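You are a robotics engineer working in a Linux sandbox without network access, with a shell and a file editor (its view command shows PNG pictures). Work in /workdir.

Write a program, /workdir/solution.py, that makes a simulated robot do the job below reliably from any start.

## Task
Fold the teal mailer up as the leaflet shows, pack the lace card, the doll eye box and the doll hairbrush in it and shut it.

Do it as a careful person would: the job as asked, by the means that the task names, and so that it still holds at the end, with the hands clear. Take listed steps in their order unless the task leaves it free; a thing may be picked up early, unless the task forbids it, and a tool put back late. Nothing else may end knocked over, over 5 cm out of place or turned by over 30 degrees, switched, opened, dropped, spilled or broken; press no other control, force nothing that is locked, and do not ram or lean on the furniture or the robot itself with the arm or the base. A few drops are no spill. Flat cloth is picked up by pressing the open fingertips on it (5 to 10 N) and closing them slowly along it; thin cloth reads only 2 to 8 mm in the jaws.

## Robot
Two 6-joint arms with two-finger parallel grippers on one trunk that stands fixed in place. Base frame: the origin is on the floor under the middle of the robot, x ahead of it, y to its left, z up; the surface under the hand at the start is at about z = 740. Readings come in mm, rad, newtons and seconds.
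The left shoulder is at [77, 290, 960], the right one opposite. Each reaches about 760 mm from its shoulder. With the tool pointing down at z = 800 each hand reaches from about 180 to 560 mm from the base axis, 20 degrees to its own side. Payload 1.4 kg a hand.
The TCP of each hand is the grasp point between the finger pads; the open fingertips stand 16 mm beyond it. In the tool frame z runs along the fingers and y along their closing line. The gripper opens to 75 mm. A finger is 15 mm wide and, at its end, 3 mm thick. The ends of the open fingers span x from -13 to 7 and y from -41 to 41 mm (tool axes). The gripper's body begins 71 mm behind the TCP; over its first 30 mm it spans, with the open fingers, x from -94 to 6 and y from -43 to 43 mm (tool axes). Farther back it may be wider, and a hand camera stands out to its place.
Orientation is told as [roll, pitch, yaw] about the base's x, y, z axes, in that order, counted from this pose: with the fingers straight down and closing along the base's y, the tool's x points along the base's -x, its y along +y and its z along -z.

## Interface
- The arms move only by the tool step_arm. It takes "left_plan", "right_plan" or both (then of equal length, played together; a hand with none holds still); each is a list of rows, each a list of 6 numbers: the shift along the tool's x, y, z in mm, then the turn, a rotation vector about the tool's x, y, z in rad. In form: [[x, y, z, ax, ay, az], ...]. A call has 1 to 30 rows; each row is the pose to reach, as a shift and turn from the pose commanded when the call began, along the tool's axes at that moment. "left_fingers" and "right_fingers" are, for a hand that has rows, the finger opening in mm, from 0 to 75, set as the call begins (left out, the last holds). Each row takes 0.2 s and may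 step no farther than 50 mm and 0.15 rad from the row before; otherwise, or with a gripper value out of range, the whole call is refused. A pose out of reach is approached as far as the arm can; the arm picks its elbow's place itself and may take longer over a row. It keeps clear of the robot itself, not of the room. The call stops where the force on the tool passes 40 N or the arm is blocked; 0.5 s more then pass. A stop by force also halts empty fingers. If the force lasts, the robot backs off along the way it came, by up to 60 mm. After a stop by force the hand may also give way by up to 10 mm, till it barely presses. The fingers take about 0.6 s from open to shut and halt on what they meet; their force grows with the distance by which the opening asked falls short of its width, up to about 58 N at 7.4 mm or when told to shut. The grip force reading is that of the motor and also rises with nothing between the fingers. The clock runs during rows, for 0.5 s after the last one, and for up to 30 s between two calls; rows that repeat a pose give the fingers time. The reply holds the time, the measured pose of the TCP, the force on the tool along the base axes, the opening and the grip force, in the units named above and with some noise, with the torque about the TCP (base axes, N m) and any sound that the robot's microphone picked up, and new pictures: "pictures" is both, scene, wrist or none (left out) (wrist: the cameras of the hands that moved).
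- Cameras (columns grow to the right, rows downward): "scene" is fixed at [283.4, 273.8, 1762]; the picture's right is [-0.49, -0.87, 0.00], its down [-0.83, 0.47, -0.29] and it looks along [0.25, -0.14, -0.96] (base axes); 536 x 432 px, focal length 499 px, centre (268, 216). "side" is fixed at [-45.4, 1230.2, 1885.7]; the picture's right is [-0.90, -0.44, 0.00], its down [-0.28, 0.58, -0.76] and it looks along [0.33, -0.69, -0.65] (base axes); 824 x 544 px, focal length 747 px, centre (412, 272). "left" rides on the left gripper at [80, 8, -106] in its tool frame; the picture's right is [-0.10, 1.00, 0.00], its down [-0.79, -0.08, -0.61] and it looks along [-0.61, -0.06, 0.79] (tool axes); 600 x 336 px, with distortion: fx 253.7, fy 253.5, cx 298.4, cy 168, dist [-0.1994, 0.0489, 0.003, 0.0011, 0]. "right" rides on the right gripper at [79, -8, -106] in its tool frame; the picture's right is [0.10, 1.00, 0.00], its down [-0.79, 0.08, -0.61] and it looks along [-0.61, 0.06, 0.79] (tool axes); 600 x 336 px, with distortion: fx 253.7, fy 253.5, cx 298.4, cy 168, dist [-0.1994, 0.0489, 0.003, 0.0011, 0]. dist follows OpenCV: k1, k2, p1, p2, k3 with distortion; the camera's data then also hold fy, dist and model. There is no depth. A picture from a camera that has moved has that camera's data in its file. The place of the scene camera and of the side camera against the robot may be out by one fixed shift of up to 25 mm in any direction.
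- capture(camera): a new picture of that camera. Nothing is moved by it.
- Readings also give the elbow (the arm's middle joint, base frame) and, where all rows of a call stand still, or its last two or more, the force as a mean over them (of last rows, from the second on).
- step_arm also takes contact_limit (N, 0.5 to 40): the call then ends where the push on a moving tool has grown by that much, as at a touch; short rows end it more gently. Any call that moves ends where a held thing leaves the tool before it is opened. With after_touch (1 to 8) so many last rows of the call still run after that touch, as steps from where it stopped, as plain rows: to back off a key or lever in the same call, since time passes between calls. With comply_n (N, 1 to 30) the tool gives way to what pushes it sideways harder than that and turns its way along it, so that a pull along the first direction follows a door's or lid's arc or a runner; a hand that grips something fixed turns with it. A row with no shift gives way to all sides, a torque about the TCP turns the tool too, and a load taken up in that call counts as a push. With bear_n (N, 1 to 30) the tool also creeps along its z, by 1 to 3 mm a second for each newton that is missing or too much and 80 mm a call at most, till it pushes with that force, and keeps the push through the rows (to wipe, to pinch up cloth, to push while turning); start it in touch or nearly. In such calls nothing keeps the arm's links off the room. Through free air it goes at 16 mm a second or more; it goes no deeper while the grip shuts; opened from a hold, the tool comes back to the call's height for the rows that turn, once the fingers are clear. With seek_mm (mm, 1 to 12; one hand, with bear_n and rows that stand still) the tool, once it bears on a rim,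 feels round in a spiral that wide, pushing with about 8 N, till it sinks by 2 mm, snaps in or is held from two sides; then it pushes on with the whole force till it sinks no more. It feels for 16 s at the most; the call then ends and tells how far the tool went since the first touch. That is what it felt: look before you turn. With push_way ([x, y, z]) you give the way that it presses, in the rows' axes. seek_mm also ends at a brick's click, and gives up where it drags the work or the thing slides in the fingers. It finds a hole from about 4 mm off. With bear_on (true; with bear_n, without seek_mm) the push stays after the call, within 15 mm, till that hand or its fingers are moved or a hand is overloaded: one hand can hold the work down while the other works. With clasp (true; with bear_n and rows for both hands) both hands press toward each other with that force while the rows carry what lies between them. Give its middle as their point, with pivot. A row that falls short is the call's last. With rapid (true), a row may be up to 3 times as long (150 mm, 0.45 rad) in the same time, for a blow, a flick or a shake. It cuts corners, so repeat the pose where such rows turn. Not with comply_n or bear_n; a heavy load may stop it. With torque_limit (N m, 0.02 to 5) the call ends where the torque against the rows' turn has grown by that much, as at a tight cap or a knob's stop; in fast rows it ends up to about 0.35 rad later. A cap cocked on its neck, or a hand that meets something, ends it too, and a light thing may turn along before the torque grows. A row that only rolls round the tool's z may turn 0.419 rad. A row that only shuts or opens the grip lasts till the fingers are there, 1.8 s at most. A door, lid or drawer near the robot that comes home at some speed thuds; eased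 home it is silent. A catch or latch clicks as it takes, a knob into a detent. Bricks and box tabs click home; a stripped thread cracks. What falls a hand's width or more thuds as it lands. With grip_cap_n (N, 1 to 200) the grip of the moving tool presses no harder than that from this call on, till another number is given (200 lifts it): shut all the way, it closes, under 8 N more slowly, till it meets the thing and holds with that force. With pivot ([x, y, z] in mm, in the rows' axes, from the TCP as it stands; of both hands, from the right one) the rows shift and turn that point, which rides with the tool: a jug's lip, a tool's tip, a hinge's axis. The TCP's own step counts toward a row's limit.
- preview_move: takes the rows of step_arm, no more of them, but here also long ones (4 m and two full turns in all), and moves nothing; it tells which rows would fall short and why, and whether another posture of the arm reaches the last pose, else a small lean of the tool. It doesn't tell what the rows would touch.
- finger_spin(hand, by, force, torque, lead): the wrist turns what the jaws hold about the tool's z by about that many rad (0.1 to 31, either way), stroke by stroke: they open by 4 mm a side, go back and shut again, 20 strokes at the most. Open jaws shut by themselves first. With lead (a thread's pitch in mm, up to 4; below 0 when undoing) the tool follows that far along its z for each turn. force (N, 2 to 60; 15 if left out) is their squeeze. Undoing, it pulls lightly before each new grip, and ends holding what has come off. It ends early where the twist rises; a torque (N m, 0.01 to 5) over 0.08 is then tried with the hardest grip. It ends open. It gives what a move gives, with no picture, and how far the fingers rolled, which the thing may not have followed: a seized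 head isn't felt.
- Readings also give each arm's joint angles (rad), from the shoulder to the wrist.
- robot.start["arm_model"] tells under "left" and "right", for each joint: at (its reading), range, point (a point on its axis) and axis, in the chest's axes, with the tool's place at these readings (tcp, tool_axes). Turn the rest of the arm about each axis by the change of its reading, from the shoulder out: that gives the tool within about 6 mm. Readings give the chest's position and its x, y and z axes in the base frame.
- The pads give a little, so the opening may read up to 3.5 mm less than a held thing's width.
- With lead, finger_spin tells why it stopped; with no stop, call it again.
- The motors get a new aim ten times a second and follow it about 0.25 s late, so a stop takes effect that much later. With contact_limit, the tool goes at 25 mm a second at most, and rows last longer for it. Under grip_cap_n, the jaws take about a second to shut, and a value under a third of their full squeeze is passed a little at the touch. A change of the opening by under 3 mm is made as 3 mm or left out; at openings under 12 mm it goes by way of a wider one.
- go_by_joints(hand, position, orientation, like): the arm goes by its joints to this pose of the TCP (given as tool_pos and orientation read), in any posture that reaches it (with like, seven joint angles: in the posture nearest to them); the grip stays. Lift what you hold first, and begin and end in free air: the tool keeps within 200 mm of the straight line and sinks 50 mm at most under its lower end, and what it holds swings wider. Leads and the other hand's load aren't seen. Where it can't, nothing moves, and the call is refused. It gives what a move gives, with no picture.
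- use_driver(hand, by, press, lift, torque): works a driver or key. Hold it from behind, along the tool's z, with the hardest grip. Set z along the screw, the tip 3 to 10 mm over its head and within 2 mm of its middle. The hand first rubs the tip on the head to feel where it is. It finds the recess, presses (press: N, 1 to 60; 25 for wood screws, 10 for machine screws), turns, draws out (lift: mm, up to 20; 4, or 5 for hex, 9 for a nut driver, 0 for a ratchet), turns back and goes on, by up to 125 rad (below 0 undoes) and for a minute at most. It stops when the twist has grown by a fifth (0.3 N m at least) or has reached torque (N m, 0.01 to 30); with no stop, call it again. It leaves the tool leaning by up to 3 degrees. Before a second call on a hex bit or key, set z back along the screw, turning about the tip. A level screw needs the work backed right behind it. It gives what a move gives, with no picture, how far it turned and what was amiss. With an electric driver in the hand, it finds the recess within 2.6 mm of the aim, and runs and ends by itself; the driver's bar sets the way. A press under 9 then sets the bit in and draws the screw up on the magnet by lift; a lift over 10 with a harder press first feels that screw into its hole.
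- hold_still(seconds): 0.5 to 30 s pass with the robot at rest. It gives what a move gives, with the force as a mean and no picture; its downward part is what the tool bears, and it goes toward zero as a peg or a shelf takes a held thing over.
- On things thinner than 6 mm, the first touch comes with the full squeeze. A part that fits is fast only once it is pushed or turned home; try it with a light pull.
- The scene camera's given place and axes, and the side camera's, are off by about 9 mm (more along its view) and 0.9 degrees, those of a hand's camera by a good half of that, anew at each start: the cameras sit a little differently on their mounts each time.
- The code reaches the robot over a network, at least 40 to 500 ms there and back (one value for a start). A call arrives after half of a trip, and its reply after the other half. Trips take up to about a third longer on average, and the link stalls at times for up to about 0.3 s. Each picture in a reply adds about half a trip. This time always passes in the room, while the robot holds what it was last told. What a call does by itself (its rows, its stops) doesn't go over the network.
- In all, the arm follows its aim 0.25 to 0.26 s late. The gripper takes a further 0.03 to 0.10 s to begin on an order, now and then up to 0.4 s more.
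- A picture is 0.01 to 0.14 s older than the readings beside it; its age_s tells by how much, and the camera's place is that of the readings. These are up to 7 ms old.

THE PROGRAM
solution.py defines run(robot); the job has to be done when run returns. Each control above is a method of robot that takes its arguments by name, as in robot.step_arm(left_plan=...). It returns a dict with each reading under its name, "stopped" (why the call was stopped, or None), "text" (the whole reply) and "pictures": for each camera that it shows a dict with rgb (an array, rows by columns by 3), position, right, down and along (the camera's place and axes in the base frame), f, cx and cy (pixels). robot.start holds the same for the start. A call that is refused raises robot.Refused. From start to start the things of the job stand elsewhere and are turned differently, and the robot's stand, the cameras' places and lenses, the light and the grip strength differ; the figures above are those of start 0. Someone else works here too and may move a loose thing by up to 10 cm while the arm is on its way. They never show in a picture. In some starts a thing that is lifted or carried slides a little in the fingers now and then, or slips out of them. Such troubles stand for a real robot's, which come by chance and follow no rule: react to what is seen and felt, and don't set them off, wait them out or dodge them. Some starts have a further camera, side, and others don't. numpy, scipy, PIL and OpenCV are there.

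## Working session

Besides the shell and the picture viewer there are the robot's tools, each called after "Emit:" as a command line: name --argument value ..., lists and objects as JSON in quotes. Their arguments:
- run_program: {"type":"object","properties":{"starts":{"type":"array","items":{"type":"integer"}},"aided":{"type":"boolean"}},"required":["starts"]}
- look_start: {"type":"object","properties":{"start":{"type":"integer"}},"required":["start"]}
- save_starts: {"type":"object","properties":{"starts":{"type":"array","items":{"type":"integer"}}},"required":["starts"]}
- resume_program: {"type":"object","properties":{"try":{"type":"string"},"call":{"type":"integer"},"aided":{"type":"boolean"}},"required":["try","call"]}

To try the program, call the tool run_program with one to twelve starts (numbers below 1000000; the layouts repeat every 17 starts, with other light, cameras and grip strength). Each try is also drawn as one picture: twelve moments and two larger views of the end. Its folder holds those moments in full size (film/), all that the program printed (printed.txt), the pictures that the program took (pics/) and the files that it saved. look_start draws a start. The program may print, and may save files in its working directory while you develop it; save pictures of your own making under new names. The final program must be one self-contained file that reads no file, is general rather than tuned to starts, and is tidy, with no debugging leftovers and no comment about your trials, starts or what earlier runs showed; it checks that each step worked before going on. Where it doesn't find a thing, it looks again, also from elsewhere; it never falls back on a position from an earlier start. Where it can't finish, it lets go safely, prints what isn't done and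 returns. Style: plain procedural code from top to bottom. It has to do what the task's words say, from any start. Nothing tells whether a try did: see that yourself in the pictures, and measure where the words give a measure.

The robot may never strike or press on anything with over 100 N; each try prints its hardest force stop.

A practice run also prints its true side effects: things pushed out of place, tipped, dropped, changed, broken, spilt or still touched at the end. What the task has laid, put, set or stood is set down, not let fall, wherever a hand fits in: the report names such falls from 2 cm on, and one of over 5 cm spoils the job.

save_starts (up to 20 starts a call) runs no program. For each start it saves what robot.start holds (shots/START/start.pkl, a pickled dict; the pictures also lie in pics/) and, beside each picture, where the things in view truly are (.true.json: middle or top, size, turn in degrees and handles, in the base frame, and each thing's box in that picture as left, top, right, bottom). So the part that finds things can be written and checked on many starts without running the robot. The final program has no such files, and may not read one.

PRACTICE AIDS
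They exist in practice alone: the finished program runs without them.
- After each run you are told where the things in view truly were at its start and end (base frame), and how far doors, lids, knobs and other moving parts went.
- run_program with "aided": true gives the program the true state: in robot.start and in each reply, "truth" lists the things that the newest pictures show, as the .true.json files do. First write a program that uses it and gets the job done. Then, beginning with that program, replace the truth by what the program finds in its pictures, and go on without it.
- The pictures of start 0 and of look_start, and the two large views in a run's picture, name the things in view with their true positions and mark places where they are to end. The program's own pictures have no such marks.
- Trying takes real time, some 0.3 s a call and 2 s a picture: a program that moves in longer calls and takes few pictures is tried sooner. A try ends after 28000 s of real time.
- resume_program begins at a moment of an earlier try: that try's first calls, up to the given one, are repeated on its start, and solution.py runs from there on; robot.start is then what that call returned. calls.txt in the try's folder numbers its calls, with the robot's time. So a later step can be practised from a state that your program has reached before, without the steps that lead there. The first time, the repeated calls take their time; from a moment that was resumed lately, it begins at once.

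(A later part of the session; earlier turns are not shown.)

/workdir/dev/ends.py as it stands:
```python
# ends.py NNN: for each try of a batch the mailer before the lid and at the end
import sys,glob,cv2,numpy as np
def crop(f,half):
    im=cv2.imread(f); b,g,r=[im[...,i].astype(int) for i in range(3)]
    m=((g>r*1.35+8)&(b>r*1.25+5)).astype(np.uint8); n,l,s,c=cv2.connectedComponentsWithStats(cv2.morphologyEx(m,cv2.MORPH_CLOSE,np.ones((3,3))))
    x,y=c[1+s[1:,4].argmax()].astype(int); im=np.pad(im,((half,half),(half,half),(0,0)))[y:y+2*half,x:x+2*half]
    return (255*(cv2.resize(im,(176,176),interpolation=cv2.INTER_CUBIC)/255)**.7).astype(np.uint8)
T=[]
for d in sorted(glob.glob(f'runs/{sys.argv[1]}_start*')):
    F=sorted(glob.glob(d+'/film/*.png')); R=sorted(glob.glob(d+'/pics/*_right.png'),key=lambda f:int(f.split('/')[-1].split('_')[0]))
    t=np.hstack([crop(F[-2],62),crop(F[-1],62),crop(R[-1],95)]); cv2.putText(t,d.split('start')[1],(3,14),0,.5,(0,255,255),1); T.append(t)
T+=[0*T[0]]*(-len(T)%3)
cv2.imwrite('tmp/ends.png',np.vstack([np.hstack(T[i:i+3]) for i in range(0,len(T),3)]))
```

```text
truly, parts that move: teal mailer front wall turns from 90 (shut) to 0 (open) degrees: 0 at the start, 0 to 142.3 on the way, 89.4 at the end; teal mailer right front ear turns from 90 (shut) to 0 (open) degrees: -0 at the start, -14.3 to 168 on the way, 89.6 at the end; teal mailer left front ear turns from 90 (shut) to 0 (open) degrees: -0 at the start, -14.3 to 170.1 on the way, 89.5 at the end; teal mailer right inner wall turns from 90 (shut) to 0 (open) degrees: 0 at the start, 0 to 135.7 on the way, 90.2 at the end; teal mailer right outer wall turns from 90 (shut) to 0 (open) degrees: -0 at the start, -0.1 to 90.4 on the way, 89.6 at the end; teal mailer right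 wall top turns from 90 (shut) to 0 (open) degrees: 0 at the start, -1.9 to 90.3 on the way, 89.2 at the end; teal mailer left outer wall turns from 90 (shut) to 0 (open) degrees: 0 at the start, -4.6 to 91 on the way, 89.6 at the end; teal mailer back wall turns from 90 (shut) to 0 (open) degrees: -0 at the start, -0.1 to 146 on the way, 90.9 at the end

start 1047: the program ran to its end; ended at 1766 s after 1023 calls; force stops 0; side effects: none; picture: runs/134_start1047/film.png
truly, at the start (base frame, mm): teal mailer middle [412.0, 214.0, 741.0], turned -69.0 degrees; lace card middle [327.0, -19.0, 748.0], turned -27.0 degrees; teal mailer inside top [416.0, 215.0, 743.0], turned -69.0 degrees; doll eye box middle [539.0, -99.0, 748.0], turned 94.0 degrees; doll hairbrush middle [607.0, -44.0, 748.0], turned -100.0 degrees; pinned hair strip middle [335.0, -496.0, 756.0], turned 0.0 degrees; teal mailer front wall middle [321.0, 180.0, 741.0], turned to 0.0 degrees (shut 90.0, open 0.0); pinned hair strip middle [391.0, -496.0, 756.0], turned 0.0 degrees; teal mailer left front ear middle [279.0, 295.0, 741.0], turned to -0.0 degrees (shut 90.0, open 0.0); teal mailer left outer wall middle [365.0, 340.0, 741.0], turned to 0.0 degrees (shut 90.0, open 0.0); pinned hair strip middle [447.0, -496.0, 756.0], turned 0.0 degrees; teal mailer right front ear middle [365.0, 65.0, 741.0], turned to -0.0 degrees (shut 90.0, open 0.0); teal mailer left wall top middle [351.0, 378.0, 741.0], turned to 0.0 degrees (shut 90.0, open 0.0); teal mailer back wall middle [504.0, 248.0, 741.0], turned to -0.0 degrees (shut 90.0, open 0.0); teal mailer right outer wall middle [460.0, 88.0, 741.0], turned to -0.0 degrees (shut 90.0, open 0.0); pinned hair strip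 middle [335.0, -208.0, 756.0], turned -180.0 degrees
truly, at the end (base frame, mm): teal mailer middle [394.0, 86.0, 741.0], turned -96.0 degrees; lace card middle [401.0, 128.0, 751.0], turned 173.0 degrees; teal mailer inside top [398.0, 85.0, 743.0], turned -96.0 degrees; doll eye box middle [388.0, 39.0, 751.0], turned 176.0 degrees; doll hairbrush middle [391.0, 83.0, 751.0], turned 174.0 degrees; teal mailer right wall top middle [383.0, -9.0, 815.0], turned to 88.5 degrees (shut 90.0, open 0.0); teal mailer left wall top middle [405.0, 180.0, 815.0], turned to 89.1 degrees (shut 90.0, open 0.0); teal mailer right lid wing middle [386.0, -1.0, 785.0], turned to 90.7 degrees (shut 90.0, open 0.0); teal mailer right outer wall middle [383.0, -12.0, 778.0], turned to 89.6 degrees (shut 90.0, open 0.0); teal mailer left front ear middle [371.0, 184.0, 777.0], turned to 89.5 degrees (shut 90.0, open 0.0); teal mailer right front ear middle [349.0, -5.0, 777.0], turned to 89.6 degrees (shut 90.0, open 0.0); teal mailer right inner wall middle [384.0, -5.0, 779.0], turned to 90.9 degrees (shut 90.0, open 0.0); teal mailer left lid wing middle [405.0, 170.0, 785.0], turned to 94.0 degrees (shut 90.0, open 0.0); teal mailer left outer wall middle [405.0, 184.0, 778.0], turned to 89.6 degrees (shut 90.0, open 0.0); teal mailer left inner wall middle [404.0, 176.0, 779.0], turned to 90.3 degrees (shut 90.0, open 0.0); teal mailer right back ear middle [416.0, -13.0, 776.0], turned to 89.6 degrees (shut 90.0, open 0.0)
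truly, parts that move: teal mailer front wall turns from 90 (shut) to 0 (open) degrees: 0 at the start, 0 to 142.7 on the way, 89.4 at the end; teal mailer left front ear turns from 90 (shut) to 0 (open) degrees: -0 at the start, -14.5 to 165.3 on the way, 89.5 at the end; teal mailer left outer wall turns from 90 (shut) to 0 (open) degrees: 0 at the start, -3.2 to 90.3 on the way, 89.6 at the end; teal mailer right front ear turns from 90 (shut) to 0 (open) degrees: -0 at the start, -15.4 to 166.3 on the way, 89.6 at the end; teal mailer left wall top turns from 90 (shut) to 0 (open) degrees: 0 at the start, -0.5 to 91 on the way, 89.1 at the end; teal mailer back wall turns from 90 (shut) to 0 (open) degrees: -0 at the start, -0.1 to 147.1 on the way, 91 at the end; teal mailer right outer wall turns from 90 (shut) to 0 (open) degrees: -0 at the start, -0.1 to 90.4 on the way, 89.6 at the end; teal mailer left inner wall turns from 90 (shut) to 0 (open) degrees: 0 at the start, 0 to 136.3 on the way, 90.3 at the end
Backing off: the right fingers are held up
```

```bash
cd /workdir; python3 dev/ends.py 134
```

```text
(no output)
```

View /workdir/tmp/ends.png

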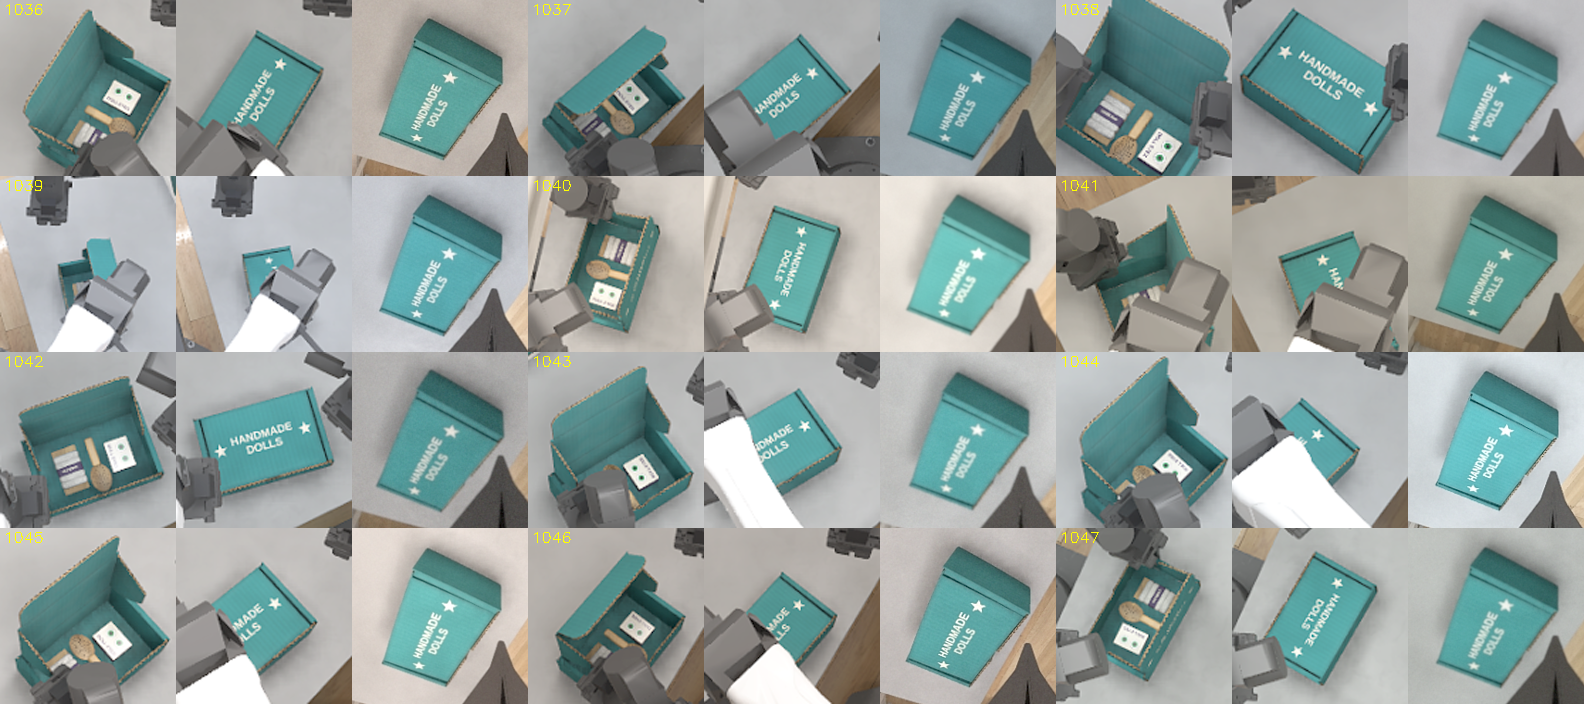

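View /workdir/runs/134_start1042/film.png

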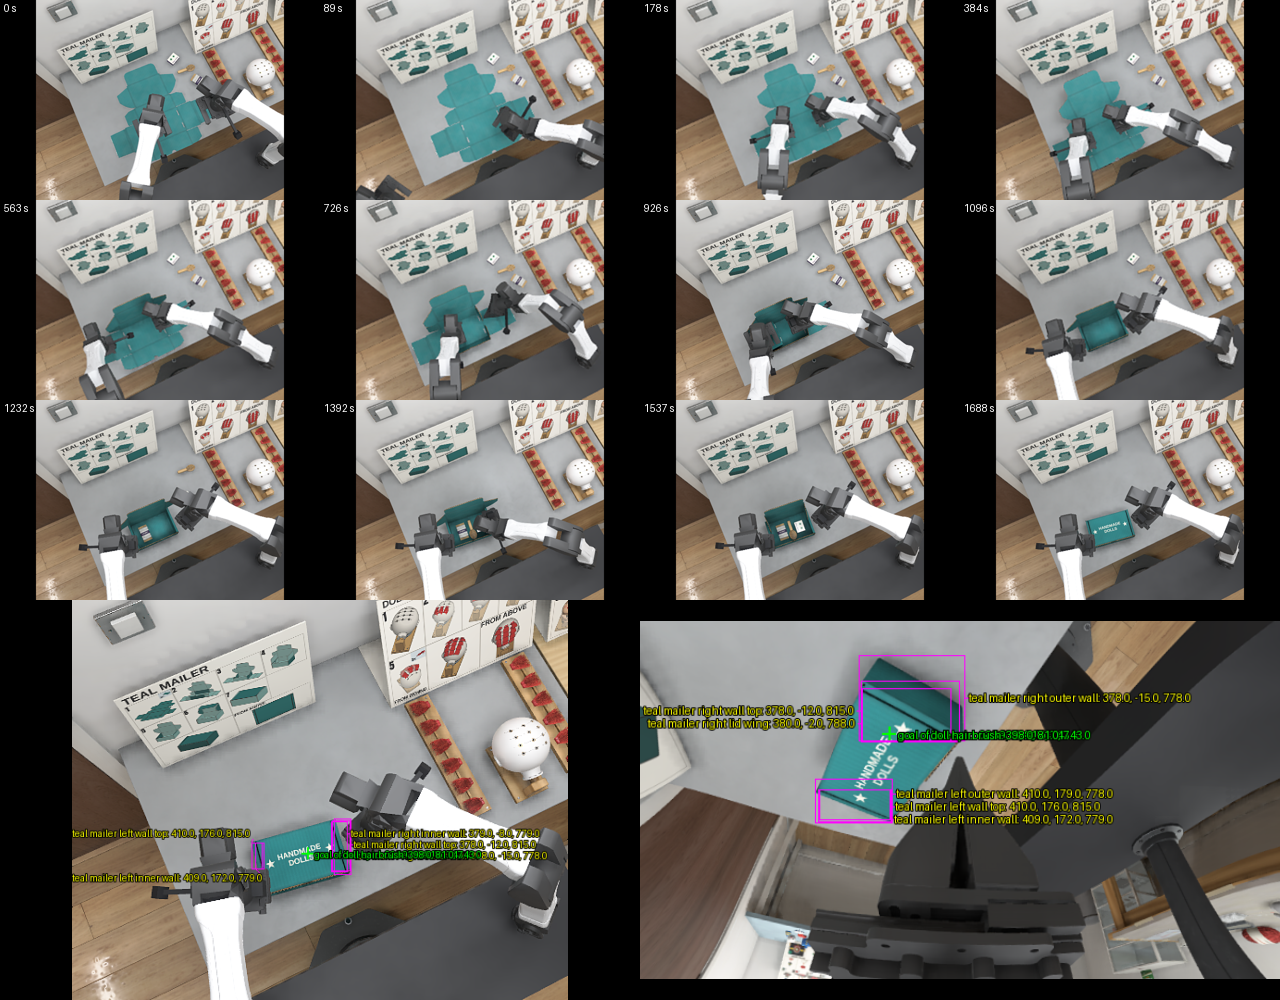

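```bash
cd /workdir && python3 - <<'E'
import cv2,numpy as np,glob
rows=[]
for s in (1041,1039):
    R=sorted(glob.glob(f'runs/134_start{s}/pics/*_right.png'),key=lambda f:int(f.split('/')[-1].split('_')[0]))
    T=[]
    for f in R[-9:-5]:
        im=cv2.imread(f)[::-1,::-1]; t=cv2.resize(im,(450,252)); cv2.putText(t,f'{s} {f.split("/")[-1]}',(3,14),0,.5,(0,255,255),1); T.append(t)
    rows.append(np.hstack(T))
cv2.imwrite('tmp/a.png',np.vstack(rows))
E
grep -n "held up" -B12 -A3 src/*.py | cut -c1-190 | head -70
```

```text
src/b_arm.py-250-
src/b_arm.py-251-
src/b_arm.py-252-def guide(hand, poses, axes, pushes, most, step=8, fingers=None, slack=24):
src/b_arm.py-253-    """Leads the fingertips through poses against a load, pushing harder where they trail, by slack mm at most.
src/b_arm.py-254-
src/b_arm.py-255-    The pushes expected and the most that is added to them (N) are given along each pose's own axes.
src/b_arm.py-256-    """
src/b_arm.py-257-    arm, count = S.arms[hand], len(poses)
src/b_arm.py-258-    for pose, R, push in zip(poses, np.broadcast_to(axes, (count, 3, 3)), np.broadcast_to(pushes, (count, 3))):
src/b_arm.py-259-        follow(hand, [pose], step=step, fingers=fingers, push=R @ (push + arm.extra), rest=0)
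src/b_arm.py-260-        lag = apply(pose, TIP) - fingertip(hand)
src/b_arm.py-261-        if np.linalg.norm(lag) > slack:
src/b_arm.py:262:            raise Trouble(f"the {hand} fingers are held up")
src/b_arm.py-263-        M, joints, points = forward(arm, arm.q)
src/b_arm.py-264-        levers = np.cross(joints, apply(M, TIP) - points)
src/b_arm.py-265-        give = levers.T @ (levers / STIFFNESS[:, None]) / 1000
```

View /workdir/tmp/a.png

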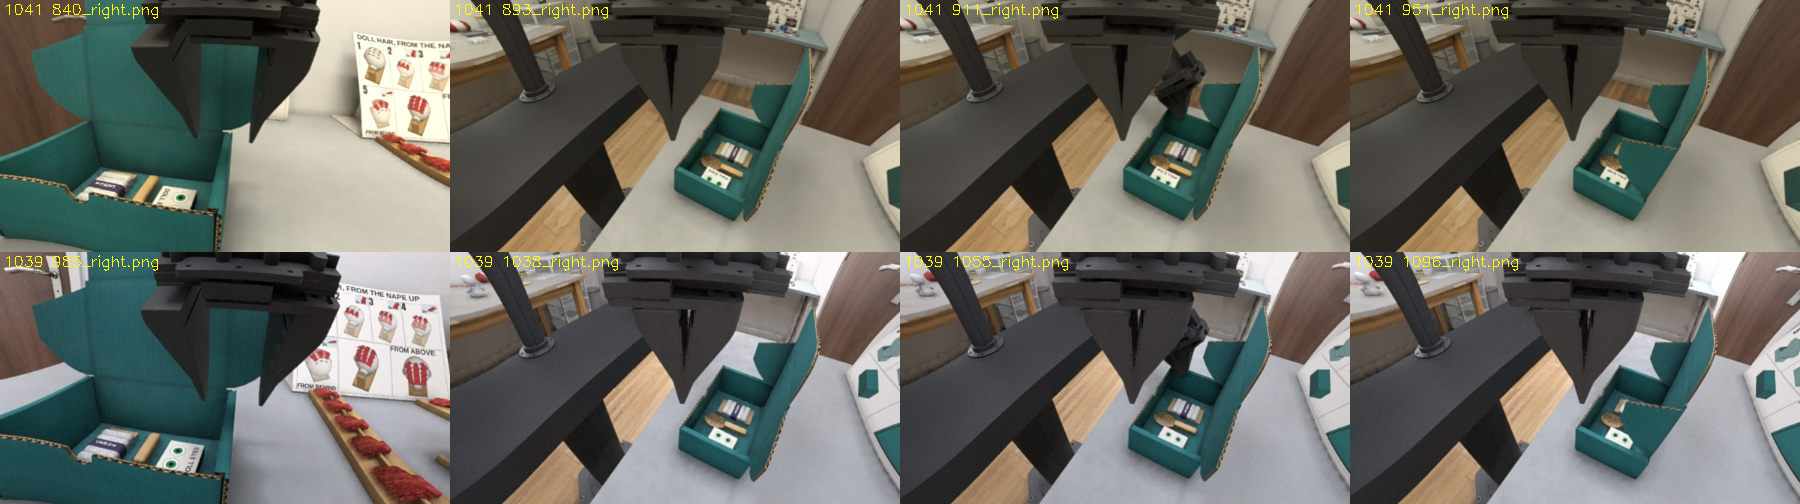

